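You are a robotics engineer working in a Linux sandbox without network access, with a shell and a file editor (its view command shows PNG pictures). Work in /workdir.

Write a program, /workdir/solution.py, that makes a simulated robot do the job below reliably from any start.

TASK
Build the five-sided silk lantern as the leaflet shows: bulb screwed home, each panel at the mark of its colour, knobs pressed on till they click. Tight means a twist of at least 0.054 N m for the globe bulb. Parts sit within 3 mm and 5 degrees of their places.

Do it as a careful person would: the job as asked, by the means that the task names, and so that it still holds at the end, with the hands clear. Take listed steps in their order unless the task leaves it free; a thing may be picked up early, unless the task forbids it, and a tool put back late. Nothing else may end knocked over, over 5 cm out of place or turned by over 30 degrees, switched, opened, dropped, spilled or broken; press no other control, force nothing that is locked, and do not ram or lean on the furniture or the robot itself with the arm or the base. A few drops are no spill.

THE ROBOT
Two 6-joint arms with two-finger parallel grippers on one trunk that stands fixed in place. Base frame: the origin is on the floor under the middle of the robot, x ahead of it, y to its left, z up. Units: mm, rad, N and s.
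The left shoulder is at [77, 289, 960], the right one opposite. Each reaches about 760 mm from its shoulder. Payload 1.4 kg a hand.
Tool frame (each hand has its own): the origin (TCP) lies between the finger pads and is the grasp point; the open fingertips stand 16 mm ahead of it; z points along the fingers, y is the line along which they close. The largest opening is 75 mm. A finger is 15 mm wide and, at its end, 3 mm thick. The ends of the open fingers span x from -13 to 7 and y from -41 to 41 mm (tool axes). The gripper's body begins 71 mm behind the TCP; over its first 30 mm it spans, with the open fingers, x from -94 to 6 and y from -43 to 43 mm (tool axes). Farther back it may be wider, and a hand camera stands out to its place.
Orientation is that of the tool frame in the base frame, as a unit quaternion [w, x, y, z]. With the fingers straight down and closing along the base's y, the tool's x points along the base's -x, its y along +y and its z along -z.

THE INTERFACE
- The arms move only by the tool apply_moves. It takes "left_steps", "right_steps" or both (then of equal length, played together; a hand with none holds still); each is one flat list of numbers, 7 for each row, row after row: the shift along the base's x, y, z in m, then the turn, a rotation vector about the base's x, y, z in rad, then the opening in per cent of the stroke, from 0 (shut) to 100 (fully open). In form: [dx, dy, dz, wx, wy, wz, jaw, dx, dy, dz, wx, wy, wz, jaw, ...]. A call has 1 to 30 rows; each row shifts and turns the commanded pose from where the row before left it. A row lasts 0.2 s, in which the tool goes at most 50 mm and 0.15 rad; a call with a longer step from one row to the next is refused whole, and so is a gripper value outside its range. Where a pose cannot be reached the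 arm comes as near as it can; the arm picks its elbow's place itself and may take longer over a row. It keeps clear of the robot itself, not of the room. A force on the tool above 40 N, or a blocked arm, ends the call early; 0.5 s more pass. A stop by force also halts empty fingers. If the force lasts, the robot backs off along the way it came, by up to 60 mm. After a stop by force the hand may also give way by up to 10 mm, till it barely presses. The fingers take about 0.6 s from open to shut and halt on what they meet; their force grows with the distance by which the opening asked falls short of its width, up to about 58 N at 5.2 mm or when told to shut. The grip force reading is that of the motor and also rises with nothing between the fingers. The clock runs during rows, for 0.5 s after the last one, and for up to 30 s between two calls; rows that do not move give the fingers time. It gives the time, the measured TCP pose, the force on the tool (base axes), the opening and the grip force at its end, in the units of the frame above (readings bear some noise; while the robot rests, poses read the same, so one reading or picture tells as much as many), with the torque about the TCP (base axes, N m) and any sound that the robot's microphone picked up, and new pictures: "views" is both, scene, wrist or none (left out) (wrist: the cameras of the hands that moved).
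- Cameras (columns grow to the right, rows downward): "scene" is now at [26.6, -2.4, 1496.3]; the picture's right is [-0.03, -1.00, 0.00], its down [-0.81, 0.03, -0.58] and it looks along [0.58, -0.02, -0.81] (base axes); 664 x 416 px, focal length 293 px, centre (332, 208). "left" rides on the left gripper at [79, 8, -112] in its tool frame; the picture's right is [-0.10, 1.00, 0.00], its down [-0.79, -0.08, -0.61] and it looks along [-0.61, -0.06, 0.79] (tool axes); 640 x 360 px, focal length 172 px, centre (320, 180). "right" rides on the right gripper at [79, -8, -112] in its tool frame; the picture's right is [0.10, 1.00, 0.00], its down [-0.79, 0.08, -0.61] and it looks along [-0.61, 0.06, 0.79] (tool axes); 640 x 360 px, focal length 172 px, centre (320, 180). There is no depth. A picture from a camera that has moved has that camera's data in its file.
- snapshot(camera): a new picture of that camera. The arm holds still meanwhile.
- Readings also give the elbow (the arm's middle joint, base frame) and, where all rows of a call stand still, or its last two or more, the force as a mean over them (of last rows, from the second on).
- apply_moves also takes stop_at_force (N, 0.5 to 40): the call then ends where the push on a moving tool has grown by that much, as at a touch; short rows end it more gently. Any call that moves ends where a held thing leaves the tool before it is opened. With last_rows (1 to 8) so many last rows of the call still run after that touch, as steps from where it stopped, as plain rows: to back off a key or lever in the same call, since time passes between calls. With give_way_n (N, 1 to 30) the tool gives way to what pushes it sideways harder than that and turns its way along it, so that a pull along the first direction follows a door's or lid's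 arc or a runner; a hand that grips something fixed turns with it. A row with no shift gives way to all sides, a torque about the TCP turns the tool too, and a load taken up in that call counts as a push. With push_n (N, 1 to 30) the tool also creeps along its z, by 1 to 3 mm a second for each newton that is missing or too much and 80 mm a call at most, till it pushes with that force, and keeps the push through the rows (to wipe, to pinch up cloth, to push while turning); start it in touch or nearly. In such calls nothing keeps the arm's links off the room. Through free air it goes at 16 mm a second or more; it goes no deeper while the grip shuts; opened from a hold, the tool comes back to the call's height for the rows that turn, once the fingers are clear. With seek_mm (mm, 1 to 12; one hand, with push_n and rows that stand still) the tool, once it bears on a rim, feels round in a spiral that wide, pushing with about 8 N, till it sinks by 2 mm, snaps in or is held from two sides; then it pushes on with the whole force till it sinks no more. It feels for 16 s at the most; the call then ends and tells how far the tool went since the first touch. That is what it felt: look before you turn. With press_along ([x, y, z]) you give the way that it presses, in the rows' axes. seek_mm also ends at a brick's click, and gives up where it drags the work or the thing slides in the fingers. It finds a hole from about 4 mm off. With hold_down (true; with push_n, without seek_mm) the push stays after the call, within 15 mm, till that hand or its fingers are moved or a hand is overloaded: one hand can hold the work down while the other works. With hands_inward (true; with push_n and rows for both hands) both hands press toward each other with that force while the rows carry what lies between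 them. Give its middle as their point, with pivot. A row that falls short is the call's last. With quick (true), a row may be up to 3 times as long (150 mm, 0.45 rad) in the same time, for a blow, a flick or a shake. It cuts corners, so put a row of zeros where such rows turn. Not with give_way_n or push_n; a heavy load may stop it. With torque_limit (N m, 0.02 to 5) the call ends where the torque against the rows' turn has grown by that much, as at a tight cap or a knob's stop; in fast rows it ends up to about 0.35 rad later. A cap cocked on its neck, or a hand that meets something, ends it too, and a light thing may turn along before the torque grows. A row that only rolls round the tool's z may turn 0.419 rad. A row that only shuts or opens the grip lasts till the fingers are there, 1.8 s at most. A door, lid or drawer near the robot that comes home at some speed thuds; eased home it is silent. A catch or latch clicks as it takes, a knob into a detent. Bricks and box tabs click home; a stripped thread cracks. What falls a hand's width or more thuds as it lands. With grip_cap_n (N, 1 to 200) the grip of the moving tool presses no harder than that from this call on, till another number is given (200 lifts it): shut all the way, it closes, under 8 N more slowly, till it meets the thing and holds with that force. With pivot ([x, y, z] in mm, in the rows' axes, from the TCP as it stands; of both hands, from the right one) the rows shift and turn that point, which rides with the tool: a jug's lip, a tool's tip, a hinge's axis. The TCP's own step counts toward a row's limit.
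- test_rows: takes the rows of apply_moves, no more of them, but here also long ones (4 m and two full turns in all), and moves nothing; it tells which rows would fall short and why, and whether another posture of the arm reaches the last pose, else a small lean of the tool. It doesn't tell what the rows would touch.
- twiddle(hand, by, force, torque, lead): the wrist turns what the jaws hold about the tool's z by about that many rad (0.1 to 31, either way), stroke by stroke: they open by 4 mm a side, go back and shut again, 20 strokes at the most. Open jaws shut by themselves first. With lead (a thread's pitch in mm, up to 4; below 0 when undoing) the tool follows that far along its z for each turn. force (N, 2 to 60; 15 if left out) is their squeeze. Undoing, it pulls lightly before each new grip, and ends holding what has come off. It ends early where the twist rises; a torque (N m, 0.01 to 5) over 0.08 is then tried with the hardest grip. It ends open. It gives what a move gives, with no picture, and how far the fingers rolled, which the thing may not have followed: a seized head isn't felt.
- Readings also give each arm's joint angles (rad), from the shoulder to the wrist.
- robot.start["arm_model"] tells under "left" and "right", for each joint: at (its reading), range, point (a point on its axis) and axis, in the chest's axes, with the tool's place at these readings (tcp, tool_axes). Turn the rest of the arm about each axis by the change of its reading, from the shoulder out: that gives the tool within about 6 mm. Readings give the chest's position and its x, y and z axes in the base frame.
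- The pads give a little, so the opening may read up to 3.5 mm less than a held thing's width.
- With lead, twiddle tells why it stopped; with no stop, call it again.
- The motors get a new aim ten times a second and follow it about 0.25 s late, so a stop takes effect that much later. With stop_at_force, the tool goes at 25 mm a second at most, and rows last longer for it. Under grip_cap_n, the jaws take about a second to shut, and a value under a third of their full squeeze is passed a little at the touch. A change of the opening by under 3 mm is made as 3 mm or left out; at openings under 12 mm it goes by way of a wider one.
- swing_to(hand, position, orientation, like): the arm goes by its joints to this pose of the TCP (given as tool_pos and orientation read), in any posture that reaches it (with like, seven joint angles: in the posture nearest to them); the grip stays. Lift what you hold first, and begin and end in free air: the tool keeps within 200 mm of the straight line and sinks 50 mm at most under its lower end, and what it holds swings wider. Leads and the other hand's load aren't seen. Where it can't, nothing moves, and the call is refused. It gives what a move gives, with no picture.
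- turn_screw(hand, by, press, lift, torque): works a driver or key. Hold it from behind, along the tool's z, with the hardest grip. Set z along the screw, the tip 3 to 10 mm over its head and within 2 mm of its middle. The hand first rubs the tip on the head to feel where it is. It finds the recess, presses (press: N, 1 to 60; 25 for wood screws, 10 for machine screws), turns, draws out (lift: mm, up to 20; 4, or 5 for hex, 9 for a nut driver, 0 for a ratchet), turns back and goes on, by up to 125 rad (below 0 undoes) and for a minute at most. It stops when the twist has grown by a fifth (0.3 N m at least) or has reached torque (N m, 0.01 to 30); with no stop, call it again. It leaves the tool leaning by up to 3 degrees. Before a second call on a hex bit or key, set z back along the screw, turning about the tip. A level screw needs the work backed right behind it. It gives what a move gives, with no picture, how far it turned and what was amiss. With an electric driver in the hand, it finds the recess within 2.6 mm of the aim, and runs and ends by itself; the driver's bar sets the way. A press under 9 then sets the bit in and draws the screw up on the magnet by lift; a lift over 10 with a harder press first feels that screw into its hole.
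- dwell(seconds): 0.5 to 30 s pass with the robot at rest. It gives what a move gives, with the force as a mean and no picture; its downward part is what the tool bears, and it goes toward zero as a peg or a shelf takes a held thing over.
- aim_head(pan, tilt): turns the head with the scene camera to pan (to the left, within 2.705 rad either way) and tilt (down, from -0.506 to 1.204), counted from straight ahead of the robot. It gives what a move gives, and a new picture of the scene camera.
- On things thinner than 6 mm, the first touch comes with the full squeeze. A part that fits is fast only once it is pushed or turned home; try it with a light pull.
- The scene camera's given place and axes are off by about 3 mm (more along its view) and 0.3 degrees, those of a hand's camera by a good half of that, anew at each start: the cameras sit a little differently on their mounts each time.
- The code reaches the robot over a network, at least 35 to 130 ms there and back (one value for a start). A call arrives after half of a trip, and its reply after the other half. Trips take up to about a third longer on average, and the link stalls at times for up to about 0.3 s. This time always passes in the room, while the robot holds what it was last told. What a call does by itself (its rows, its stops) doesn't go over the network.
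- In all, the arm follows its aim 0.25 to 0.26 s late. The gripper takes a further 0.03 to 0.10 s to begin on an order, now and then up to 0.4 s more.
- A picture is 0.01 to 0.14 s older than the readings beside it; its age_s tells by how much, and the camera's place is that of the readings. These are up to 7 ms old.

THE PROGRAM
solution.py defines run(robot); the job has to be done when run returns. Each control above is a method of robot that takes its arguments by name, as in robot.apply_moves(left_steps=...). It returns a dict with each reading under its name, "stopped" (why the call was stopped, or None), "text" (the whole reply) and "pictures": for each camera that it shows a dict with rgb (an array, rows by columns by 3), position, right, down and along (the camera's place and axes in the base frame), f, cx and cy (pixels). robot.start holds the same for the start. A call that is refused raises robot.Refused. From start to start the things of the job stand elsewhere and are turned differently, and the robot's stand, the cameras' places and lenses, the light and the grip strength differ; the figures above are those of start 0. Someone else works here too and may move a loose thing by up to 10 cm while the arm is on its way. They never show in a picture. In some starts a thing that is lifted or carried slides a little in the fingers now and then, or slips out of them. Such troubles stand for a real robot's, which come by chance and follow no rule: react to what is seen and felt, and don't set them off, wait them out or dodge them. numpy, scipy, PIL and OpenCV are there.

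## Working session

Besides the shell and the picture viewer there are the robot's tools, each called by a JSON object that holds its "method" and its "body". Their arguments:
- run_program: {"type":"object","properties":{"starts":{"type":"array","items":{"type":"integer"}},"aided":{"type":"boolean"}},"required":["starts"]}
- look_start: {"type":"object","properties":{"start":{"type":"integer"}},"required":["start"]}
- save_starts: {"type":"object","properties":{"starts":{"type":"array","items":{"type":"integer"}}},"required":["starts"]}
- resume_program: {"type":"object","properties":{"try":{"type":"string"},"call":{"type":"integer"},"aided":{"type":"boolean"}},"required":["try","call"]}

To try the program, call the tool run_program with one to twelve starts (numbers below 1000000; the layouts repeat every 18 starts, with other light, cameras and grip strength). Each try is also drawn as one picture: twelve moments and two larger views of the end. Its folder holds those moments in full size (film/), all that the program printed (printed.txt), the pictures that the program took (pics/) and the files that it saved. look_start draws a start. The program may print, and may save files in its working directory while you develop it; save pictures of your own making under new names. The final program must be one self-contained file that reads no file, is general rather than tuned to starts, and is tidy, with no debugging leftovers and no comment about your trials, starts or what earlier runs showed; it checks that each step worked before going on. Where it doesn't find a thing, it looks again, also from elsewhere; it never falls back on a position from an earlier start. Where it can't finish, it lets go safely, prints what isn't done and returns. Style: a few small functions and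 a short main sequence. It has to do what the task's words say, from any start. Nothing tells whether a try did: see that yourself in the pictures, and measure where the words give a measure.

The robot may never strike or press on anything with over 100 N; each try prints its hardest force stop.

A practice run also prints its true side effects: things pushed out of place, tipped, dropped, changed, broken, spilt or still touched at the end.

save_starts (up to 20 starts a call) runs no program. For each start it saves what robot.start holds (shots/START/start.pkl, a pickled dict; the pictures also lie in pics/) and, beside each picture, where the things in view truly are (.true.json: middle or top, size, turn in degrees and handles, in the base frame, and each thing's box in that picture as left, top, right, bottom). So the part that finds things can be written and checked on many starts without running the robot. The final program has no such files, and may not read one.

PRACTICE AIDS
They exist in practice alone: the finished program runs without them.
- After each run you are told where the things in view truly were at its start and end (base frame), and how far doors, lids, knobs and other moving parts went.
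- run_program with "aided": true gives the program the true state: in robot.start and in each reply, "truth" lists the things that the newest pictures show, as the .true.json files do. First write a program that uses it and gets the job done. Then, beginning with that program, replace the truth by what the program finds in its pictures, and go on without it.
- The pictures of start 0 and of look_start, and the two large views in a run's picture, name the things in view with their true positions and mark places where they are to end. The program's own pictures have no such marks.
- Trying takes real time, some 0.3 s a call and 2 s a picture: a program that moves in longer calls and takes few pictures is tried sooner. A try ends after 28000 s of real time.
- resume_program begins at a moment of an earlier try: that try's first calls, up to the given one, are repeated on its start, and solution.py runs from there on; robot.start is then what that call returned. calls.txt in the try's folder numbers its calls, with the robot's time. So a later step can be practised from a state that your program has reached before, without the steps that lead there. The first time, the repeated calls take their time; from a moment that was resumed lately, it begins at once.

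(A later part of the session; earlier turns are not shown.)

```bash
cd /workdir; for s in 6 2 0 7; do echo == $s; grep -B3 -A4 "knob is not where\|nowhere" runs/040_start$s/say.txt | grep -v "^--\|CHECK\|truth\|bear\|snap" | cut -c1-110 | head -34; done
```

```text
== 6
810     r see knob 35/0.76 [-0.8 -0.1 0.6 -0.1 0.0 0.0] 
819   table felt dz -1.9 F [1.4 1.9 -0.8]
820     r see knob 19/0.42 [0.6 0.1 0.9 0.1 -0.0 -0.0] BAD
820 SETBACK the knob is not where it was ['set_knob', 'build_in', 'bring', 'take', 'close_in', 'approach', 'si
824   spot knob False [5000.0 0.0 740.0] 0.24
824 TAKE knob right cost 1.4 lean 20 21 [222.7 35.0 740.0]
826     r see knob 26/0.93 [0.3 1.5 -2.3 -0.1 -0.0 0.0] 
832     r see knob 25/0.89 [-0.9 1.1 -1.4 -0.1 -0.1 0.0] 
900   spot knob False [5000.0 0.0 740.0] 0.10
902   spot knob False [5000.0 0.0 740.0] 0.17
904   spot knob False [5000.0 0.0 740.0] 0.18
904 SETBACK the knob is nowhere to be seen ['set_knob', 'build_in', 'bring', 'search']
906   spot knob True [265.6 59.8 740.0] 0.55
906 TAKE knob right cost 0.8 lean 0 1 [265.6 59.8 740.0]
908     r see knob 34/0.74 [1.4 5.4 -0.3 0.5 -0.2 0.1] 
914     r see knob 34/0.74 [-1.3 0.1 -0.7 -0.1 -0.1 -0.0] 
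== 2
528 TAKE knob left cost 0.9 lean 20 20 [321.7 241.4 739.9]
531     l see knob 0/0.00 [0.0 0.0 0.0 0.0 0.0 0.0] BAD
531 SETBACK the knob is not where it was ['set_knob', 'build_in', 'bring', 'take', 'close_in', 'approach', 'si
535   spot knob True [252.6 204.3 740.0] 0.48
535 TAKE knob right cost 0.7 lean 0 0 [281.7 41.7 740.0]
537     r see knob 37/0.82 [-1.4 2.3 -0.0 0.0 -0.0 0.1] 
543     r see knob 39/0.85 [-1.2 1.8 1.0 0.1 -0.0 0.1] 
== 0
817     l see knob 34/0.76 [-0.5 -0.7 -0.6 0.1 0.0 -0.0] 
822   table felt dz 0.1 F [0.4 -0.3 -1.5]
823     l see knob 22/0.50 [-0.1 -1.1 -0.1 0.0 -0.0 -0.0] BAD
823 SETBACK the knob is not where it was ['set_knob', 'build_in', 'bring', 'take', 'close_in', 'approach', 'si
827   spot knob False [5000.0 0.0 740.0] 0.22
827 TAKE knob left cost 1.0 lean 20 20 [464.3 224.9 740.1]
829     l see knob 37/0.82 [-4.1 3.2 -1.9 0.1 0.4 0.1] 
833     l see knob 37/0.82 [0.1 -2.8 0.3 0.0 -0.0 0.0] 
1010   spot knob True [453.7 21.4 740.3] 0.29
1010 TAKE knob right cost 1.8 lean 20 20 [453.7 21.4 740.3]
1013     r see knob 0/0.00 [0.0 0.0 0.0 0.0 0.0 0.0] BAD
1013 SETBACK the knob is not where it was ['set_knob', 'build_in', 'bring', 'take', 'close_in', 'approach', 's
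1017   spot knob False [5000.0 0.0 740.0] 0.20
1018   spot knob True [380.1 137.7 740.1] 0.80
1018 TAKE knob right cost 1.3 lean 20 19 [380.1 137.7 740.1]
1020     r see knob 36/0.80 [1.7 1.4 5.5 0.5 -0.3 -0.0] 
1024     r see knob 38/0.84 [-1.2 1.2 1.5 0.0 -0.0 -0.0] 
1030   table felt dz -1.4 F [0.9 1.1 -0.8]
1031     r see knob 19/0.43 [-0.4 0.5 -0.7 -0.1 -0.0 -0.0] BAD
1031 SETBACK the knob is not where it was ['set_knob', 'build_in', 'bring', 'take', 'close_in', 'approach', 's
1035   spot knob False [5000.0 0.0 740.0] 0.22
1036   spot knob False [5000.0 0.0 740.0] 0.20
1038   spot knob False [5000.0 0.0 740.0] 0.16
1040   spot knob False [5000.0 0.0 740.0] 0.06
1052     r see knob 36/0.80 [2.2 1.2 -0.9 0.0 -0.0 0.0] 
1060   table felt dz 4.3 F [0.3 1.5 -0.4]
1061     r see knob 13/0.30 [0.8 1.0 4.0 0.1 -0.1 0.0] BAD
1061 SETBACK the knob is not where it was ['set_knob', 'build_in', 'bring', 'take', 'close_in', 'approach', 's
1065   spot knob True [696.6 415.9 740.0] 0.29
1065 SETBACK no grasp takes the knob to its place ['set_knob', 'build_in', 'bring', 'next_move']
1066   spot knob True [684.7 413.1 740.0] 0.32
1066 SETBACK no grasp takes the knob to its place ['set_knob', 'build_in', 'bring', 'next_move']
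== 7
538     r see knob 28/0.61 [0.1 0.6 3.2 0.3 -0.2 0.0] 
548   table felt dz -4.3 F [-0.8 0.0 -1.5]
549     r see knob 22/0.49 [-1.9 1.6 -2.4 -0.2 0.1 0.2] BAD
549 SETBACK the knob is not where it was ['set_knob', 'build_in', 'bring', 'take', 'close_in', 'approach', 'si
553   spot knob True [632.7 -183.2 740.5] 0.27
553 TAKE knob left cost 1.0 lean 20 20 [349.6 256.0 740.2]
555     l see knob 38/0.84 [0.3 -0.7 0.4 -0.0 -0.1 -0.0] 
559     l see knob 37/0.82 [-0.8 -0.6 -0.1 0.0 0.1 -0.0] 
688     r see knob 39/0.87 [-4.0 0.6 -0.9 -0.1 0.1 0.2] 
695   table felt dz 0.6 F [0.0 -0.9 -0.5]
696     r see knob 18/0.41 [0.1 -0.4 3.2 0.2 -0.1 -0.0] BAD
696 SETBACK the knob is not where it was ['set_knob', 'build_in', 'bring', 'take', 'close_in', 'approach', 'si
700   spot knob True [329.0 110.8 740.3] 0.79
700 TAKE knob right cost 1.3 lean 30 30 [389.9 171.7 740.2]
702     r see knob 38/0.86 [3.6 -1.1 -0.6 -0.0 -0.0 -0.2] 
704     r see knob 30/0.70 [-2.8 1.1 0.7 0.0 0.1 -0.2] 
746     r see knob 35/0.76 [1.5 0.2 1.9 0.1 -0.1 -0.0] 
754   table felt dz -1.7 F [-1.1 -0.1 -0.1]
755     r see knob 22/0.49 [0.3 2.8 0.3 0.0 -0.1 0.1] BAD
755 SETBACK the knob is not where it was ['set_knob', 'build_in', 'bring', 'take', 'close_in', 'approach', 'si
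759   spot knob False [5000.0 0.0 740.0] 0.20
759 SETBACK no grasp takes the knob to its place ['set_knob', 'build_in', 'bring', 'next_move']
760   spot knob True [350.3 164.7 740.2] 0.84
760 TAKE knob right cost 1.3 lean 20 20 [350.3 164.7 740.2]
829     r see knob 32/0.71 [-0.5 -0.6 0.7 0.0 0.0 -0.0] 
837   table felt dz -1.0 F [0.4 1.0 -1.3]
838     r see knob 21/0.48 [0.3 -0.1 -0.4 -0.0 0.0 0.0] BAD
838 SETBACK the knob is not where it was ['set_knob', 'build_in', 'bring', 'take', 'close_in', 'approach', 'si
842   spot knob True [633.3 -183.5 740.5] 0.28
842 SETBACK no grasp takes the knob to its place ['set_knob', 'build_in', 'bring', 'next_move']
843   spot knob False [5000.0 0.0 740.0] 0.17
844   spot knob False [5000.0 0.0 740.0] 0.16
```

```bash
cd /workdir; ls; wc -l src/*.py; cat src/p8*.py
```

```text
dev
pics
runs
shots
solution.py
src
start0
tmp
  175 src/p1_geom.py
  309 src/p2_vision.py
  119 src/p3_parts.py
  185 src/p4_arm.py
  206 src/p5_room.py
   98 src/p6_survey.py
   82 src/p7_plan.py
  265 src/p8_skills.py
  202 src/p9_job.py
 1641 total
# ---------------------------------------------------------------- handling the parts

PECKS, SPOTS = 10, box_corners(np.arange(-5, 5.1, 0.5), np.arange(-5, 5.1, 0.5), [0])


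def sight(room, arm, thing, play=None):
    if not room.see(arm, thing, play):
        raise Setback("the %s is not where it was" % thing.name, thing)


def view(room, arm, point, distance, yaws=range(0, 360, 15)):
    """Take a hand to where its camera looks down on a point."""
    tools = hand_poses(point, yaws, range(0, 41, 10)) @ shift(z=-distance)
    room.go(arm, tools[room.cost(arm, tools, arm.opening, 20.0).argmin()])


def search(room, thing):
    """Look for a thing with the head, and then with the hands from several places over the table."""
    if spot(room, thing, head_picture(room)):
        return
    for x, y in ((230, 180), (230, 0), (380, 250), (230, -180), (380, -100), (330, -380)):
        arm = room.left if y >= 0 else room.right
        with contextlib.suppress(Setback):
            view(room, arm, (x, y, TABLE), 170)
        if spot(room, thing, arm.look()):
            return
    thing.blanks.clear()
    raise Setback("the %s is nowhere to be seen" % thing.name)


def look_on(room, arm):
    """A hand sees a tall part only end on: bring the other one to where it sees the part's side, and what lies below."""
    other, frame = arm.other, upright(arm.held.pose[:3, 3], heading(arm.pose[:3, 1]) - math.pi / 2)
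    angles, downs, distances = box_corners(np.radians([*range(-45, 46, 15), *range(135, 226, 15)]), (0.2, 0.6), (190, 240)).T
    eyes = place(frame, np.c_[np.sin(angles), np.cos(angles), downs] * (distances / np.hypot(1, downs))[:, None])
    tools = hand_poses((0, 0, 0), range(0, 360, 15), range(0, 51, 10))
    tools = np.array([shift(*eye) for eye in eyes])[:, None] @ tools @ shift(*-other.mount[:3, 3])
    points = place(inv(tools), place(frame, box_corners((-45, 0, 45), [0], (-110, -40, 30, 110))))
    ahead = place(inv(other.mount), points)
    blocked = hidden(points.reshape(-1, 3), other.mount[:3, 3], gripper_shape(other.opening).solids(np.eye(4), 3))
    seen = np.all(np.abs(ahead[..., :2]) < ahead[..., 2:] * [1.6, 0.95], -1) & ~blocked.reshape(points.shape[:-1])
    costs = 8 * (1 - seen.mean(-1)) + (2 * np.sin(angles) ** 2 + distances / 100)[:, None]
    fair = seen.mean(-1) > 0.7
    costs = costs[fair] + room.cost(other, tools[fair], other.opening, 30.0, also=[bulk(arm)])
    for k in costs.argsort()[:min(3, np.isfinite(costs).sum())]:
        if room.route(other, other.posture(tools[fair][k]), 16.0) is not None:
            return room.travel(other, tools[fair][k])


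def approach(room, arm, part, grasp, distance):
    if part.on:
        sight(room, arm, part.on)
    if part.kind is SILKS:
        room.see(arm, part)
    else:
        sight(room, arm, part)
    goal = part.pose @ grasp @ shift(z=-distance)
    arm.glide(goal, 12 if distance else 6)
    arm.settle(goal, 1.5 if distance else 1.0)


def feel_table(arm):
    """Touch the table with the fingertips, which tells the hand's height better than the sight of a small thing."""
    for _ in range(3):
        before = arm.pose[2, 3]
        arm.dip(7)
        if arm.pose[2, 3] > before - 5:
            arm.correct(np.eye(9)[8] * (TABLE - place(arm.pose, FINGERTIP)[:, 2].min()))
            return arm.dip(-5)


def close_in(room, arm, part, grasp):
    """Bring the open hand to a grasp, given in the part's frame, looking at the part on the way."""
    room.go(arm, part.pose @ grasp @ shift(z=-STAND_OFF), part.kind.opening)
    arm.way_out = arm.pose
    approach(room, arm, part, grasp, 38.0)
    approach(room, arm, part, grasp, 0.0)
    if part.kind is KNOBS and not part.on:
        feel_table(arm)
        approach(room, arm, part, grasp, 0.0)


def take(room, part, move):
    arm, kind = move.arm, part.kind
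    part.pose = move.start
    close_in(room, arm, part, move.grasp)
    error = twist_to(np.eye(4), inv(part.pose @ move.grasp) @ arm.pose)
    arm.grip(0, grip_cap_n=kind.squeeze)
    part.origin, arm.clicked = part.whereabouts, False
    arm.held, arm.hold = part, inv(move.grasp @ nudged(np.eye(4), error * [1, 0, 1, 0, 1, 0]))
    if not arm.grips:
        arm.held = None
        raise Setback("the fingers missed the %s" % part.name)
    arm.way_out = raised(arm.pose, kind.entry + 8 if part.play is SEATED else kind.lift)


def let_go(arm, kind):
    arm.held, arm.way_out = None, arm.pose @ shift(z=-STAND_OFF)
    arm.grip(kind.opening)
    arm.withdraw()


def take_aim(room, arm, host=None):
    """See afresh where the host is and how the part sits in the fingers, with the other hand too if it looks on."""
    kind, arm.hold_doubt = arm.held.kind, spread(ANY_SLIP, arm.pose, arm.held.pose)
    if not arm.grips:
        raise Setback("the %s has slipped out" % arm.held.name)
    if host:
        sight(room, arm, host)
    if kind.slip and not room.see_held(arm, arm, kind.slip):
        room.see_held(arm, arm, 2.5 * np.array(kind.slip))
    if host and arm.other.name not in room.parked and room.see(arm.other, host):
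        room.see_held(arm, arm.other, kind.side_slip)
    if not near(arm.hold, arm.planned_hold, np.inf, 8):
        raise Setback("the %s has turned in the fingers" % arm.held.name)


def height(arm, seat):
    return arm.held.pose[2, 3] - seat[2, 3]


def feel_tip(arm, seat):
    """The held part's tip rests on its seat's rim: correct the part's pose in the way that the picture left open."""
    part = arm.held.pose
    rates = np.r_[UP, np.cross(part[:3, 2] * arm.held.kind.tip, UP)]
    leaning = arm.hold_doubt @ rates
    gap = np.clip(arm.held.kind.entry - height(arm, seat), -3, 3)
    arm.held.pose = nudged(part, 0.8 * gap * leaning / (rates @ leaning))
    arm.hold = inv(arm.pose) @ arm.held.pose


def peck(arm, seat, belief):
    """Set the held part's tip down where its way in most likely is; if it doesn't go in there, that grows less likely."""
    kind, spot = arm.held.kind, SPOTS[belief.argmax()]
    arm.settle(seat @ shift(*spot + kind.entry * UP) @ inv(arm.hold), 0.6, place(arm.hold, kind.tip * UP), 7, True)
    arm.dip(height(arm, seat) - kind.entry + 2)
    arm.dip(6)
    if height(arm, seat) < kind.entry - 4.5:
        return True
    feel_tip(arm, seat)
    trail = np.linspace(spot, place(inv(seat) @ arm.held.pose, kind.tip * UP), 8)
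    belief *= 1 - 0.85 * np.exp(-((SPOTS - trail[:, None])[..., :2] ** 2).sum(2).min(0) / 1.5)
    arm.dip(height(arm, seat) - kind.entry - 3)
    return False


def sink(arm, seat):
    """Lower the held part all the way into its seat, stirring where it catches."""
    catches = 0
    while catches < 3:
        before = height(arm, seat)
        arm.glide(raised(seat, max(before - 30, -2)) @ inv(arm.hold), 6)
        if np.linalg.norm(twist_to(seat, arm.held.pose)[:2]) > 7:
            break
        if height(arm, seat) < 2 or before - 2 < height(arm, seat) < max(5, arm.held.kind.entry / 10):
            return True
        if height(arm, seat) > before - 2:
            arm.stir(raised(seat, before) @ inv(arm.hold), np.zeros(3), 3, rad(2), 4)
            catches += 1
    return arm.clicked


def enter(room, arm, host, at, hover):
    """Peck at the seat until the held part goes in; after every few pecks in vain, rise and take a better aim."""
    kind, across = arm.held.kind, (inv(host.pose @ at) @ arm.pose)[:3, 1]
    belief = np.exp(-((SPOTS ** 2).sum(1) + (SPOTS @ across) ** 2) / 7)
    for attempt in range(PECKS):
        arm.way_out = raised(host.pose @ at, kind.entry + 6) @ inv(arm.hold)
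        arm.glide(arm.way_out, 6)
        blocked = arm.force[2] > 3.0
        if not blocked:
            take_aim(room, arm, host)
            if peck(arm, host.pose @ at, belief):
                arm.held.origin = host.pose @ at, SEATED, host
                if sink(arm, host.pose @ at):
                    return
        if blocked or attempt % 3 == 1:
            arm.withdraw()
            arm.glide(hover(), 8)
            if kind.side_slip and arm.other.name in room.parked:
                look_on(room, arm)
                belief = belief ** 0.3
            take_aim(room, arm, host)
            arm.settle(hover(), 1.5)
    raise Setback("the %s does not go in" % arm.held.name)


def put(room, arm, host, at, entry):
    """Carry the held part to a pose in the host's frame, or in the room's if there is no host, and set it in."""
    def tool(up, aside=0.0):
        return raised((host.pose if host else np.eye(4)) @ at, entry + up) @ shift(y=aside) @ inv(arm.hold)

    arm.withdraw()
    arm.held.on = None
    take_aim(room, arm)
    hovers = [(HOVER, 0), *itertools.product((HOVER, 19, 10), (-22, 22))]
    best = np.argmin(room.cost(arm, np.array([tool(*hover) for hover in hovers]), arm.opening) + [0, 1, 1, 2, 2, 3, 3])
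    room.go(arm, tool(*hovers[best]))
    if host and arm.held.kind is BULBS:
        look_on(room, arm)
    take_aim(room, arm, host)
    arm.settle(tool(*hovers[best]), 1.5)
    if host:
        enter(room, arm, host, at, lambda: tool(*hovers[best]))
    else:
        sink(arm, at)


def swivel(arm, end):
    """Turn the held part where it stands."""
    arm.glide(raised(end, 1.5) @ inv(arm.hold), 20)
    arm.settle(raised(end, 1.5) @ inv(arm.hold), 1.0)


def bring(room, part, host, seats):
    """Take a part to the handiest of these seats on the host, leaving it on the way if need be; the hand keeps hold of it."""
    if part.root in missing(room):
        search(room, part.root)
    for _ in range(3):
        move, direct = next_move(room, part, host.pose @ seats)
        arm, at = move.arm, inv(host.pose) @ move.end
        arm.planned_hold = inv(move.grasp)
        if not arm.held:
            take(room, part, move)
        if direct:
            put(room, arm, host, at, part.kind.entry)
            return arm, at
        if part.racked:
            swivel(arm, move.end)
        else:
            put(room, arm, None, move.end, 0.0)
            part.play = part.unfound[1]
        let_go(arm, part.kind)
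    raise Setback("the %s cannot be taken to its place" % part.name)


def nestle(arm):
    arm.bear(3.0)
    arm.bear(0.0)


def press(arm):
    """Press the held knob down harder and harder until it clicks."""
    for push in range(8, 27, 3):
        if not arm.clicked:
            arm.bear(push)
    arm.bear(0.0)
    if not arm.clicked:
        raise Setback("the knob does not click")


def build_in(room, part, host, seats, finish=nestle):
    """Set a part into one of the seats, let go of it, and see that it stays there."""
    arm, at = bring(room, part, host, np.array(seats))
    finish(arm)
    let_go(arm, part.kind)
    part.whereabouts = host.pose @ at, SEATED, host
    if not arm.clicked:
        sight(room, arm, room.base)
        seen = room.see(arm, part) or part.kind is SILKS
        if not (seen and near(host.pose @ at, part.pose, 3, 5)):
            raise Setback("the %s is not home" % part.name)
    part.pose, part.seated = host.pose @ at, True
```

```bash
cd /workdir; cat src/p9*.py; cat src/p6*.py
```

```text
# ---------------------------------------------------------------- the steps of the leaflet

def get_bearings(room):
    """Let each hand look at the base, which shows how far off its readings are, and read the colours of the marks."""
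    votes, patch = 0, box_corners(range(-12, 13, 4), (-14, -12, -10), [0])
    for arm in room.arms:
        view(room, arm, place(room.base.pose, DECK * UP), 130)
        arm.calibrate()
        sight(room, arm, room.base)
        votes += colour_votes(arm.look(), [place(room.base.pose @ side(k), patch) for k in range(5)])
    room.marks = matched(votes)


def slide_base(room):
    """Slide the base by its socket to where both arms can work on it; the hand has to lead it, as it lags behind."""
    base = room.base
    goal = lead = work_place(room)

    def placed():
        return np.abs(twist_to(base.pose, goal) / [9, 9, 99, 1, 1, rad(5)]).max() < 1

    if placed():
        return
    _, arm, grasp, _, _ = best_move(room, base, base.pose, goal)
    close_in(room, arm, base, grasp)
    arm.grip(0, grip_cap_n=BASES.squeeze)
    for _ in range(5):
        hold, arm.way_out = inv(arm.pose) @ base.pose, lead @ grasp @ shift(z=-STAND_OFF)
        arm.glide(lead @ grasp, 8, push=-5.0)
        base.pose = set_down(arm.pose @ hold)
        room.see(arm, base, DRAGGED)
        if placed():
            break
        lead = nudged(lead, twist_to(base.pose, goal).clip(*np.outer((-1, 1), [8, 8, 0, 0, 0, 0.3])))
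    arm.bear(0.0)
    let_go(arm, BASES)
    sight(room, arm, base, DRAGGED)
    base.pose = set_down(base.pose)
    sight(room, arm, base, LOOSE)


def set_bulb(room):
    def steady(arm):
        nestle(arm)
        take_aim(room, arm, room.base)
        pose = inv(room.base.pose) @ room.bulb.pose
        if math.hypot(*pose[:2, 3]) > 4 or pose[2, 2] < math.cos(rad(6)):
            raise Setback("the bulb would topple")

    build_in(room, room.bulb, room.base, [shift(z=BULB_CAUGHT)], steady)


def screw_bulb(room):
    """Turn the bulb stroke by stroke, with a grip so light that it slips before the thread could strip."""
    bulb, arm = room.bulb, room.right
    middle = heading(bulb.pose[:3, 3] - shoulder(arm.side))

    def tool(angle):
        return hand_pose(place(room.base.pose, (BULB_CAUGHT - 2 + GLOBE_HEIGHT) * UP), middle + rad(angle))

    room.go(arm, raised(tool(0), STAND_OFF), BULBS.opening)
    sight(room, arm, room.base)
    arm.way_out = arm.pose
    arm.glide(tool(0), 8)
    for stroke in range(8):
        arm.follow([arm.posture(tool(angle)) for angle in range(-80 * (stroke > 0), 81, 16)])
        arm.settle(tool(80), 1.0)
        arm.grip(0, grip_cap_n=8 if stroke < 6 else 12)
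        twists = []
        for angle in range(80, -80, -16):
            arm.follow([arm.posture(tool(angle - part)) for part in (5, 11, 16)], rest=2)
            twists.append(arm.twist)
            if len(twists) > 1 and min(twists[-2:]) > 0.09:
                let_go(arm, BULBS)
                bulb.pose = room.base.pose @ shift(z=BULB_HOME)
                return sight(room, arm, bulb)
        arm.grip(BULBS.opening)
    raise Setback("the bulb does not get tight")


def vacant(room, host, seats):
    taken = [thing.pose[:3, 3] for thing in room.things if thing.seated]
    return [at for at in seats if np.linalg.norm(taken - (host.pose @ at)[:3, 3], axis=1).min() > 6]


def set_post(room):
    """Set the next post of the rack into the farthest empty hole."""
    holes = vacant(room, room.base, [corner(k) for k in range(5)])
    farthest = max(holes, key=lambda at: np.linalg.norm((room.base.pose @ at)[:3, 3] - shoulder(-1)))
    build_in(room, next(post for post in room.posts if not post.seated), room.base, [farthest])


def read_colours(room):
    rack, arm = room.panels[0].on, room.right
    yaw = round(math.degrees(heading(rack.pose[:3, 0])))
    view(room, arm, place(rack.pose, (0, 0, 110)), 70, yaw + np.array([-50, -40, -30, 30, 40, 50]))
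    sight(room, arm, rack)
    for panel in room.panels:
        room.see(arm, panel)
    patch = box_corners(range(-32, 33, 4), [0], (100, 104, 108))
    votes = colour_votes(arm.look(), [place(panel.pose, patch) for panel in room.panels])
    for panel, colour in zip(room.panels, matched(votes)):
        panel.name, panel.shape = colour + " panel", PANELS[colour]


def set_panel(room):
    panel = next(panel for panel in room.panels if not panel.seated)
    build_in(room, panel, room.base, [side(room.marks.index(panel.name.split()[0]))])


def set_ring(room):
    """Set the ring over the pins; from then on they stand where it holds them."""
    build_in(room, room.ring, room.base, [shift(z=DECK + POST_HEIGHT)])
    for post in room.posts:
        post.on = room.ring


def set_knob(room):
    """Press the knob that has most room round it on the pin that suits it best."""
    def space(knob):
        return (knob in [arm.held for arm in room.arms], knob not in missing(room),
                table_gaps(room, knob.pose[None, :3, 3], [knob])[0])

    loose = [knob for knob in room.knobs if not knob.seated]
    if loose:
        pins = vacant(room, room.ring, [shift(*point) for point in polygon(5, HOLE_RADIUS, RING_HEIGHT)])
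        build_in(room, max(loose, key=space), room.ring, pins, press)


# ---------------------------------------------------------------- setbacks, and the main sequence

def back_off(room):
    """Take the hands out of what they were at. What has slipped out has most likely fallen back; what has clicked stays."""
    for arm in room.arms:
        arm.anchor()
        part = arm.held
        if part and (arm.clicked or not arm.grips):
            part.whereabouts, part.seated = part.origin, arm.clicked
            let_go(arm, part.kind)
        elif arm.way_out is not None:
            arm.grip(arm.jaw if part else max(arm.jaw, arm.opening + 12))
            arm.withdraw()


def find_again(room, thing):
    """A part that was not at its place may lie anywhere on the table; else what it stands on may have been moved."""
    if thing.kind and not (thing.racked or thing.seated or thing is room.base):
        thing.blanks += [thing.pose[:3, 3]] * (thing.kind is KNOBS)
        thing.whereabouts = thing.unfound
    before = room.base.pose
    spot(room, thing.root, head_picture(room))
    if room.base.pose is not before:
        arm = room.left if room.right.held else room.right
        view(room, arm, place(room.base.pose, 100 * UP), 150)
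        sight(room, arm, room.base, LOOSE)


def persist(room, step):
    """Do a step; after a setback, back off, find anew what was astray and try again."""
    astray = None
    for attempt in range(TRIES):
        room.whim = 0.2 * attempt
        try:
            if attempt:
                back_off(room)
            if astray:
                find_again(room, astray)
            return step(room)
        except Setback as setback:
            if attempt == TRIES - 1:
                raise
            print("Trying again, as", setback)
            astray = setback.astray


def stand_down(room):
    """Set down what the hands still hold, and take them clear."""
    back_off(room)
    for arm in room.arms:
        if arm.held:
            part, arm.planned_hold = arm.held, arm.hold
            put(room, arm, None, part.origin[0], part.kind.lift)
            let_go(arm, part.kind)
        room.park(arm)


TRIES = 7
STEPS = [survey, get_bearings, slide_base, set_bulb, screw_bulb, *[set_post] * 5, read_colours, *[set_panel] * 5,
         set_ring, *[set_knob] * 5, stand_down]


def run(robot):
    room = Room(robot)
    for done, step in enumerate(STEPS):
        try:
            persist(room, step)
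        except Setback as setback:
            print("Giving up, as %s. Not done:" % setback, ", ".join(step.__name__ for step in STEPS[done:-1]))
            with contextlib.suppress(Setback):
                persist(room, stand_down)
            return
    print("The lantern is built.")
# ---------------------------------------------------------------- finding the parts

AWAY = upright((5000, 0, TABLE))
CLEAR = {"base": 0.25, "ring": 0.35, "panel rack": 0.05, "post rack": 0.12, "bulb": 0.25, "holder": 0.12, "knob": 0.27}


def stock(room):
    """Enter all the things of the job, as yet far away."""
    room.base = room.add("base", BASE, AWAY, FIRM, BASES)
    room.ring = room.add("ring", RING, AWAY, kind=RINGS)
    rack = room.add("panel rack", PANEL_RACK, AWAY)
    room.panels = [room.add("panel", PANELS["silk"], AWAY @ slot, (0.5, 1, 0.3, 3, 0.2, 1), SILKS, rack) for slot in PANEL_SLOTS]
    rack = room.add("post rack", POST_RACK, AWAY)
    room.posts = [room.add("post", POST, AWAY @ bore, (1, 1, 0.3, 2, 2, 1), POSTS, rack) for bore in POST_BORES]
    room.bulb = room.add("bulb", BULB, AWAY @ LYING_BULB, (5, 5, 0.2, 0.1, 0.5, 8), BULBS)
    room.holder = room.add("holder", HOLDER, AWAY)
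    room.knobs = [room.add("knob", KNOB, AWAY, kind=KNOBS) for _ in range(5)]


def missing(room):
    return [thing for thing in room.things if thing.on is None and thing.pose[0, 3] > 2000]


def head_picture(room, pan=0.0, tilt=1.0):
    for arm in room.arms:
        room.park(arm)
    return Picture(room.robot.aim_head(pan=pan, tilt=tilt)["pictures"]["scene"])


def best_fit(picture, shape, poses, others=()):
    """The best pose near any of these, and how clearly the shape shows there."""
    found = []
    for pose in poses:
        fit = locate(picture, others, shape, pose, spread((5, 5, 0.1, 0.05, 0.05, 4)), 0.7, 2)
        outline = shape.outline(fit.pose, picture.eye, others)
        found.append((fit.pose, fit.share * scores(picture, outline, fit.pose[:3, 3], np.zeros((1, 6)), (1.5, 2.5))[0]))
    return max(found, key=lambda pair: pair[1])


def find_table(room, picture):
    """Find the leaflet, and from it the table's corner and the furniture."""
    cells = [upright((x, y, TABLE), rad(yaw)) for x in range(350, 900, 100) for y in range(50, 750, 100)
             for yaw in range(-18, 19, 6)]
    leaflet, _ = best_fit(picture, LEAFLET, scan(picture, LEAFLET, cells, 10)[:4])
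    room.table = locate(picture, TRUNK.solids(np.eye(4), 5), TABLE_TOP, leaflet @ shift(-342, 25), spread((12, 15, 0.1, 0.05, 0.05, 2))).pose
    room.furniture += [Thing("leaflet", LEAFLET_STAND, leaflet), Thing("furniture", furniture_shape(), room.table)]


def table_gaps(room, points, but=()):
    """How far points on the table are from its edges and from other things."""
    x, y, _ = np.moveaxis(place(inv(room.table), points), -1, 0)
    gaps = [thing.shape.distance(thing.pose, points + 8 * UP) for thing in room.things + room.furniture if thing not in but]
    return np.min([*gaps, x + 22, 18 - y], 0)


def spot(room, thing, picture):
    """Search the free and open part of the work place for a thing, but for places where a hand has looked in vain."""
    def allowed(cell, shifts):
        middles = place(cell, np.mean(thing.shape.corners, 0)) + shifts
        points = middles * [1, 1, 0] + TABLE * UP
        fresh = [np.linalg.norm(points - blank, axis=1) > 15 for blank in thing.blanks]
        return np.all([table_gaps(room, points, family) > 12, ~hidden(middles, picture.eye, known), *fresh], 0)

    rest = shift(*-thing.pose[:2, 3]) @ thing.pose
    yaws = range(0, 360, 12) if rest[2, 2] < 0.9 else [0] if thing.shape in (KNOB, HOLDER) else range(-35, 36, 7)
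    family = room.family(thing)
    known = room.solids(*family, *[other for other in room.things if other.root in missing(room)], grow=5)
    shape, others = room.whole(thing), room.solids(*family) + TRUNK.solids(np.eye(4))
    cells = [upright(place(room.table, (x, y, -TABLE)), rad(yaw)) @ rest
             for x in range(30, 400, 100) for y in range(-30, -1000, -100) for yaw in yaws]
    step = 4 if np.ptp(thing.shape.corners) < 100 else 8
    pose, clarity = best_fit(picture, shape, scan(picture, shape, cells, step, others, allowed)[:5], others)
    if clarity > CLEAR[thing.name] and not near(pose, thing.pose, 10, 4):
        room.move(thing, pose)
    return clarity > CLEAR[thing.name]


def colour_votes(picture, patches):
    """How much each patch of points looks like each of the five colours."""
    pixels = picture.pixels(np.array(patches))
    return np.array([picture.likeness(LAYER[colour], pixels).mean(1) for colour in COLOURS]).T


def matched(votes):
    return [COLOURS[k] for k in linear_sum_assignment(np.sqrt(votes), maximize=True)[1]]


def survey(room):
    """Find the furniture and the loose things; the base and the racks have to be known before the hands go near."""
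    picture = head_picture(room)
    if not room.things:
        find_table(room, picture)
        stock(room)
    for thing in missing(room):
        if not spot(room, thing, picture) and thing.name in ("base", "panel rack", "post rack"):
            search(room, thing)
```

```bash
cd /workdir; cat src/p5*.py; cat src/p7*.py
```

```text
# ---------------------------------------------------------------- the room, and ways through it

# Balls that cover an arm: the link that carries each, its centre there and its radius.
ARM_BALLS = np.array([[2, 10, 0, 20, 55], [2, 120, 0, 60, 40], [2, 185, 0, 60, 40], [3, 0, 0, 0, 42], [4, 48, 0, 0, 38], [4, -20, 0, 0, 34],
                      [6, -44, 0, -135, 38], [6, 35, 0, -122, 26], [6, 84, 0, -120, 28],
                      *[[6, x, y, -92, 24] for x in (-74, -44, -14) for y in (-28, 28)]])
# Sections of a finger: height in the tool frame, thickness, and where its back edge is.
FINGER = ((14.5, 3, -6), (8, 4.5, -9), (0, 6, -14), (-10, 8.5, -21), (-20, 12, -32), (-32, 17, -45), (-48, 23, -62))
FINGERTIP = np.array([[-7.0, 0, 16], [6, 0, 16]])
# The robot keeps these wider balls off its trunk.
GUARD_BALLS = np.array([[3, 0, 0, 0, 50], [4, -15, 0, 0, 34], [6, 83, 0, -118, 30],
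                        *[[6, x, sign * y, z, r] for sign in (-1, 1)
                          for x, y, z, r in ((-11, 39, -49, 34), (-70, 31, -65, 42), (0, 22, 14, 18))]])
TRUNK = Shape().body(box_corners((-300, 160), (-430, 430), (600, 860)))
for y in (-300, 300):
    TRUNK.body(np.r_[polygon(12, 58, 800), polygon(12, 58, 1015)] + [60, y, 0])


# How far a thing may be from where it is thought to be: mm and degrees, along and about its own level axes.
FIRM, LOOSE, SEATED = (0.7, 0.7, 0.05, 0.02, 0.02, 0.4), (4, 4, 0.1, 0.05, 0.05, 2), (0.7, 0.7, 1.0, 1.2, 1.2, 0.5)
DRAGGED, ANY_SLIP = (4, 4, 2, 2.5, 2.5, 12), (5, 0.4, 5, 0.2, 4, 0.3)


class Thing:
    """Something in the room. It may stand on another thing; a part also has a kind, and is seated once built in."""

    def __init__(self, name, shape, pose, play=LOOSE, kind=None, on=None):
        self.name, self.shape, self.pose, self.play, self.kind, self.on = name, shape, pose, play, kind, on
        self.racked, self.seated, self.blanks = on is not None, False, []
        self.unfound = self.origin = self.whereabouts

    @property
    def whereabouts(self):
        return self.pose, self.play, self.on

    @whereabouts.setter
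    def whereabouts(self, values):
        self.pose, self.play, self.on = values

    @property
    def root(self):
        return self.on.root if self.on else self

    def doubt(self, play=None):
        return spread(play or self.play, upright(self.pose[:3, 3], heading(self.pose[:3, 1]) - math.pi / 2))


def arm_balls(opening, load=()):
    """Balls that cover an arm with its fingers, and the points of a load in the tool frame."""
    fingers = [[6, x, sign * (opening + thick) / 2, z, thick / 2]
               for z, thick, back in FINGER for x in np.linspace(back, 6 - thick / 2, 3) for sign in (-1, 1)]
    return np.array([*ARM_BALLS, *fingers, *[[6, *point, 2] for point in load]])


def carried(arm, postures, balls, offsets):
    """Centres and radii of an arm's balls in these postures."""
    frames = np.stack(links(arm.side, postures + offsets[:6]), -3)[..., balls[:, 0].astype(int), :3, :]
    return np.einsum("...ij,...j", frames, np.c_[balls[:, 1:4], np.ones(len(balls))]) + offsets[6:], balls[:, 4]


def bulk(arm):
    """The room that an arm takes up, and needs for going down."""
    centres, radii = carried(arm, arm.q, arm_balls(arm.opening), arm.offsets)
    points = np.vstack([centres + (radii[:, None] + 28) * way for way in unit(box_corners(*[(-1, 0, 1)] * 3))])
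    return Thing("arm", Shape().body(np.r_[points, points - 140 * UP]), np.eye(4))


class Room:
    """The two arms, of which one works while the other is parked or looks on, the loose things and the furniture."""

    def __init__(self, robot):
        self.robot, self.things, self.furniture = robot, [], []
        self.left, self.right = self.arms = Arm(robot, "left"), Arm(robot, "right")
        self.left.other, self.right.other = self.right, self.left
        self.parked, self.watched, self.doubt = set(), None, np.zeros((24, 24))
        self.whim, self.random = 0.0, np.random.default_rng(0)

    def add(self, *details, **more):
        self.things.append(Thing(*details, **more))
        return self.things[-1]

    def family(self, thing):
        return [thing] + [rider for other in self.things if other.on is thing for rider in self.family(other)]

    def whole(self, thing, members=None):
        return Group(*[(member.shape, inv(thing.pose) @ member.pose) for member in members or self.family(thing)])

    def move(self, thing, pose):
        change = pose @ inv(thing.pose)
        for member in self.family(thing):
            member.pose = change @ member.pose

    def solids(self, *but, grow=0.7):
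        """What may block a camera's view: the things and the hands."""
        hands = [gripper_shape(arm.opening + 1).solids(arm.pose, 1.0) for arm in self.arms]
        return sum([thing.shape.solids(thing.pose, grow) for thing in self.things if thing not in but] + hands, [])

    def see(self, arm, thing, play=None):
        """Find a thing near its place in the hand's picture; a Kalman filter shares the surprise between it and the arms."""
        if play or thing is not self.watched:
            self.watched, self.doubt = thing, block_diag(self.doubt[:18, :18], thing.doubt(play))
        self.doubt += block_diag(np.diag(np.r_[self.left.drift, self.right.drift]), 0.04 * thing.doubt())
        self.left.drift[:] = self.right.drift[:] = 0
        shows = np.hstack([-each.sway(thing.pose[:3, 3]) * (each is arm) for each in self.arms] + [np.eye(6)])
        firm = [member for member in self.family(thing) if member is thing or member.play[3] < 2.5]
        total, before = shows @ self.doubt @ shows.T, arm.pose
        fit = locate(arm.look(), self.solids(*firm), self.whole(thing, firm), thing.pose, total)
        if fit.good:
            gain = self.doubt @ shows.T @ np.linalg.inv(total)
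            for each, change in zip(self.arms, np.split(gain[:18] @ twist_to(thing.pose, fit.pose), 2)):
                each.correct(change)
            self.doubt -= gain @ (total - fit.covariance) @ gain.T
            self.move(thing, arm.pose @ inv(before) @ fit.pose)
        return fit.good

    def see_held(self, arm, looker, slip):
        """Follow the held part's pose in the fingers; a jump is believed only where it suits the picture much better."""
        part = arm.held
        scene, doubt = (looker.look(), self.solids(part)), spread(slip, arm.pose, part.pose)
        if part.kind is BULBS and looker is not arm:
            starts = arm.pose @ turn(1, np.radians(range(-24, 25, 4))) @ arm.hold
            fits = [Fit(*scene, BARE_BULB, part.pose, doubt, start, (3, 2, 1.5, 1.5)) for start in starts]
        else:
            fits = [Fit(*scene, part.shape, part.pose, doubt / 12, reaches=(2.5, 2, 1.5)),
                    locate(*scene, part.shape, part.pose, doubt, tries=3)]
        fit = max(fits, key=lambda fit: fit.share - 0.04 * min(np.linalg.norm(twist_to(fit.pose, part.pose)), 3))
        found = fit.share > 0.35 and fit.count > 10
        if found:
            part.pose, arm.hold = fit.pose, inv(arm.pose) @ fit.pose
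            arm.hold_doubt = np.linalg.inv(fit.information + np.linalg.inv(spread(ANY_SLIP, arm.pose, part.pose)))
        return found

    def clearance(self, arm, postures, opening, load=(), but=(), also=()):
        """For each posture, the gap between the arm and all else; the fingertips may come down to the table."""
        centres, radii = carried(arm, postures, arm_balls(opening, load), arm.offsets)
        gaps = centres[..., 2] - TABLE + np.where(radii < 4, 12, 0)
        for thing in (*self.things, *self.furniture, *also):
            if thing not in but and thing is not arm.held:
                gaps = np.minimum(gaps, thing.shape.distance(thing.pose, centres))
        guards, widths = carried(arm, postures, GUARD_BALLS, np.zeros(9))
        return np.minimum((gaps - radii).min(-1), (TRUNK.distance(np.eye(4), guards) - widths).min(-1))

    def cost(self, arm, tools, opening, care=4.0, **obstacles):
        """How awkward tool poses are: leaning, near a joint's limit or near things; infinite where impossible.

        A little whim after a setback keeps the next try from being just the same."""
        postures = arm.posture(tools)
        cost = 1 + tools[..., 2, 2] + (0.06 / np.maximum(leeway(postures) - 0.05, 1e-6)) ** 2
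        fair = cost < 6
        if fair.any():
            cost[fair] += (care / np.maximum(self.clearance(arm, postures[fair], opening, **obstacles), 1e-6)) ** 2
        return np.where(cost < 12, cost + self.whim * self.random.random(cost.shape), np.inf)

    def route(self, arm, goal, margin):
        """Postures that lead to the goal posture past everything, from a roadmap that is checked as needed."""
        load = place(arm.hold, arm.held.shape.filling()) if arm.held else ()
        opening = max(arm.opening, 0 if arm.held else arm.jaw)
        also, ends = [bulk(other) for other in self.arms if other is not arm and other.name not in self.parked], np.array([arm.q, goal])
        at_ends = self.clearance(arm, ends, opening, load, also=also) - 1.5

        def free(postures):
            allowed = (at_ends + 2.5 * margin * np.abs(postures[:, None] - ends).max(-1)).min(1)
            return self.clearance(arm, postures, opening, load, also=also) > np.minimum(allowed, margin)

        random, nodes, blocked = self.random, ends, set()
        for scatter in (0.0, 0.12, 0.25, 0.4, 0.6):
            fresh = ends[0] + random.uniform(-0.1, 1.1, (150, 1)) * (goal - ends[0]) + random.normal(0, scatter, (150, 6))
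            fresh = fresh[leeway(fresh) > 0.05][:150 * (scatter > 0)]
            nodes = np.r_[nodes, fresh[free(fresh)]] if len(fresh) else nodes
            lengths = np.linalg.norm((nodes[:, None] - nodes) * [1, 1, 1, 0.5, 0.5, 0.25], axis=2) + 0.15
            for _ in range(80):
                for a, b in blocked:
                    lengths[a, b] = lengths[b, a] = np.inf
                before, path = dijkstra(lengths, indices=1, return_predecessors=True)[1], [0]
                while path[-1] != 1 and before[path[-1]] >= 0:
                    path.append(before[path[-1]])
                if path[-1] != 1:
                    break
                bad = [(a, b) for a, b in zip(path, path[1:])
                       if not free(np.linspace(nodes[a], nodes[b], int(lengths[a, b] / 0.025))).all()]
                if not bad:
                    return nodes[path[1:]]
                blocked.update(bad)
        return None

    def go(self, arm, pose, jaw=None):
        """Take the tool to a pose in free air, with the other arm out of the way."""
        self.park(arm.other)
        self.travel(arm, pose, jaw)

    def park(self, arm):
        if arm.name not in self.parked:
            self.travel(arm, hand_pose((225, 470 * arm.side, 990), 0))
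            self.parked.add(arm.name)

    def travel(self, arm, pose, jaw=None):
        arm.jaw, arm.way_out, goal = arm.jaw if jaw is None else jaw, None, arm.posture(pose)
        arm.anchor()
        for margin in (16.0, 8.0) if leeway(goal) > 0 else ():
            path = self.route(arm, goal, margin)
            if path is not None:
                self.parked.discard(arm.name)
                return arm.follow([q for q in path for _ in range(2)][:-1])
        raise Setback("no way for the %s arm" % arm.name)


# ---------------------------------------------------------------- choosing an arm and a grasp

STAND_OFF, HOVER, DETOUR = 55.0, 28.0, 2.5
Move = namedtuple("Move", "cost arm grasp start end")


def holding_costs(room, arm, part, poses, grasps, lift):
    """How awkward it is to take or leave a part, for each of its poses and each grasp."""
    kind, tools = part.kind, poses[:, None] @ grasps
    costs = np.zeros(tools.shape[:2])
    yielding = [panel for panel in room.panels if kind is SILKS and not panel.seated]
    for poses, opening, most in ((raised(tools, lift), kind.width, np.inf), (tools, kind.opening, np.inf),
                                 (tools, kind.width, np.inf), (tools @ shift(z=-STAND_OFF), kind.opening, np.inf),
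                                 (raised(tools, lift + 20), kind.width, 3.0)):
        fair = np.isfinite(costs)
        costs[fair] += np.minimum(room.cost(arm, poses[fair], opening, but=[part, *yielding]), most) / 4
    return costs


def best_move(room, part, start, ends, entry=0.0):
    """The least awkward way to take a part from its pose to one of the ends in one grasp, or in the one it is held in."""
    moves, kind, holders = [], part.kind, [arm for arm in room.arms if arm.held is part]
    ends = (np.reshape(ends, (-1, 1, 4, 4)) @ kind.turns).reshape(-1, 4, 4)
    for arm in holders or room.arms:
        grasps = inv(arm.hold)[None] if holders else kind.grasps
        picks = np.zeros((1, 1)) if holders else holding_costs(room, arm, part, start @ kind.turns, grasps, kind.lift)
        puts = holding_costs(room, arm, part, ends, grasps, entry + 8)
        costs = picks.min(0) + puts.min(0)
        k = costs.argmin()
        moves.append(Move(costs[k], arm, grasps[k], start @ kind.turns[picks[:, k].argmin()], ends[puts[:, k].argmin()]))
    return min(moves, key=lambda move: move.cost)


def stops(room, part):
    """Poses in which a part can be left to be taken anew: turned where it stands, or where both arms reach it."""
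    if part.racked:
        return [part.pose @ turn(2, rad(angle)) for angle in (-90, -60, 60, 90) if part.kind is POSTS and part.on]
    points = box_corners(range(230, 520, 20), range(-160, 300, 20), [TABLE])
    points = points[table_gaps(room, points, [part]) > np.ptp(part.shape.corners) / 2 + 25]
    points = sorted(points, key=lambda point: np.linalg.norm(point - shoulder(-1)))[:6:3]
    rest = inv(shift(*AWAY[:2, 3])) @ part.unfound[0]
    middle = place(rest, np.mean(part.shape.corners, 0))
    return [upright((*point[:2], 0), rad(yaw)) @ shift(*-middle[:2]) @ rest
            for point in points for yaw in range(0, 360, 60 if part.kind is BULBS else 360)]


def next_move(room, part, seats):
    """The move to a seat if one grasp will do, else the move to a stop on the way."""
    direct = best_move(room, part, part.pose, seats, part.kind.entry)
    ways = [(direct.cost, direct)]
    for stop in stops(room, part) if direct.cost > DETOUR + 1 else []:
        first = best_move(room, part, part.pose, stop)
        ways.append((DETOUR + first.cost + best_move(room, part, stop, seats, part.kind.entry).cost, first))
    cost, move = min(ways, key=lambda way: way[0])
    if cost == np.inf:
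        raise Setback("no grasp takes the %s to its place" % part.name, None if move.arm.held else part)
    return move, move is direct


def crowds(room, pose):
    """Whether the finished lantern, in this pose, would keep the hands from a knob."""
    scene = {"but": room.things, "also": [Thing("lantern", LANTERN, pose)]}
    grips = [(knob.pose @ KNOBS.turns)[:, None] @ KNOBS.grasps for knob in room.knobs if near(knob.pose, pose, 240, 360)]
    return any(min(room.cost(arm, tools, KNOBS.opening, **scene).min() for arm in room.arms) > 1.5 for tools in grips)


def work_place(room):
    """Where the base can be slid to so that the right arm reaches all its sides and the left all its corners."""
    here = room.base.pose[:3, 3]
    points = np.r_[[here], box_corners(range(280, 560, 8), range(-220, 120, 8), [TABLE])]
    right, left = (np.linalg.norm(points[:, :2] - shoulder(side)[:2], axis=1) for side in (-1, 1))
    costs = np.maximum(right - 345, 0) + 0.7 * np.maximum(left - 510, 0) + 0.1 * np.linalg.norm(points - here, axis=1)
    for point in points[costs.argsort()]:
        facing = heading(shoulder(-1) - point) - heading(room.base.pose[:3, 0])
        swing = min((wrapped(facing + rad(angle), FIFTH) for angle in (-27, 27)), key=abs)
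        poses = [nudged(room.base.pose, share * np.r_[point - here, 0, 0, swing]) for share in (0.4, 0.7, 1.0)]
        rim = place(np.array(poses), np.vstack([np.linspace(*polygon(5, 106)[[k - 1, k]], 9) for k in range(5)]))
        if np.all(table_gaps(room, rim, [room.base]).min(1) > [4, 8, 12]) and not crowds(room, poses[-1]):
            return poses[-1]
    return room.base.pose
```

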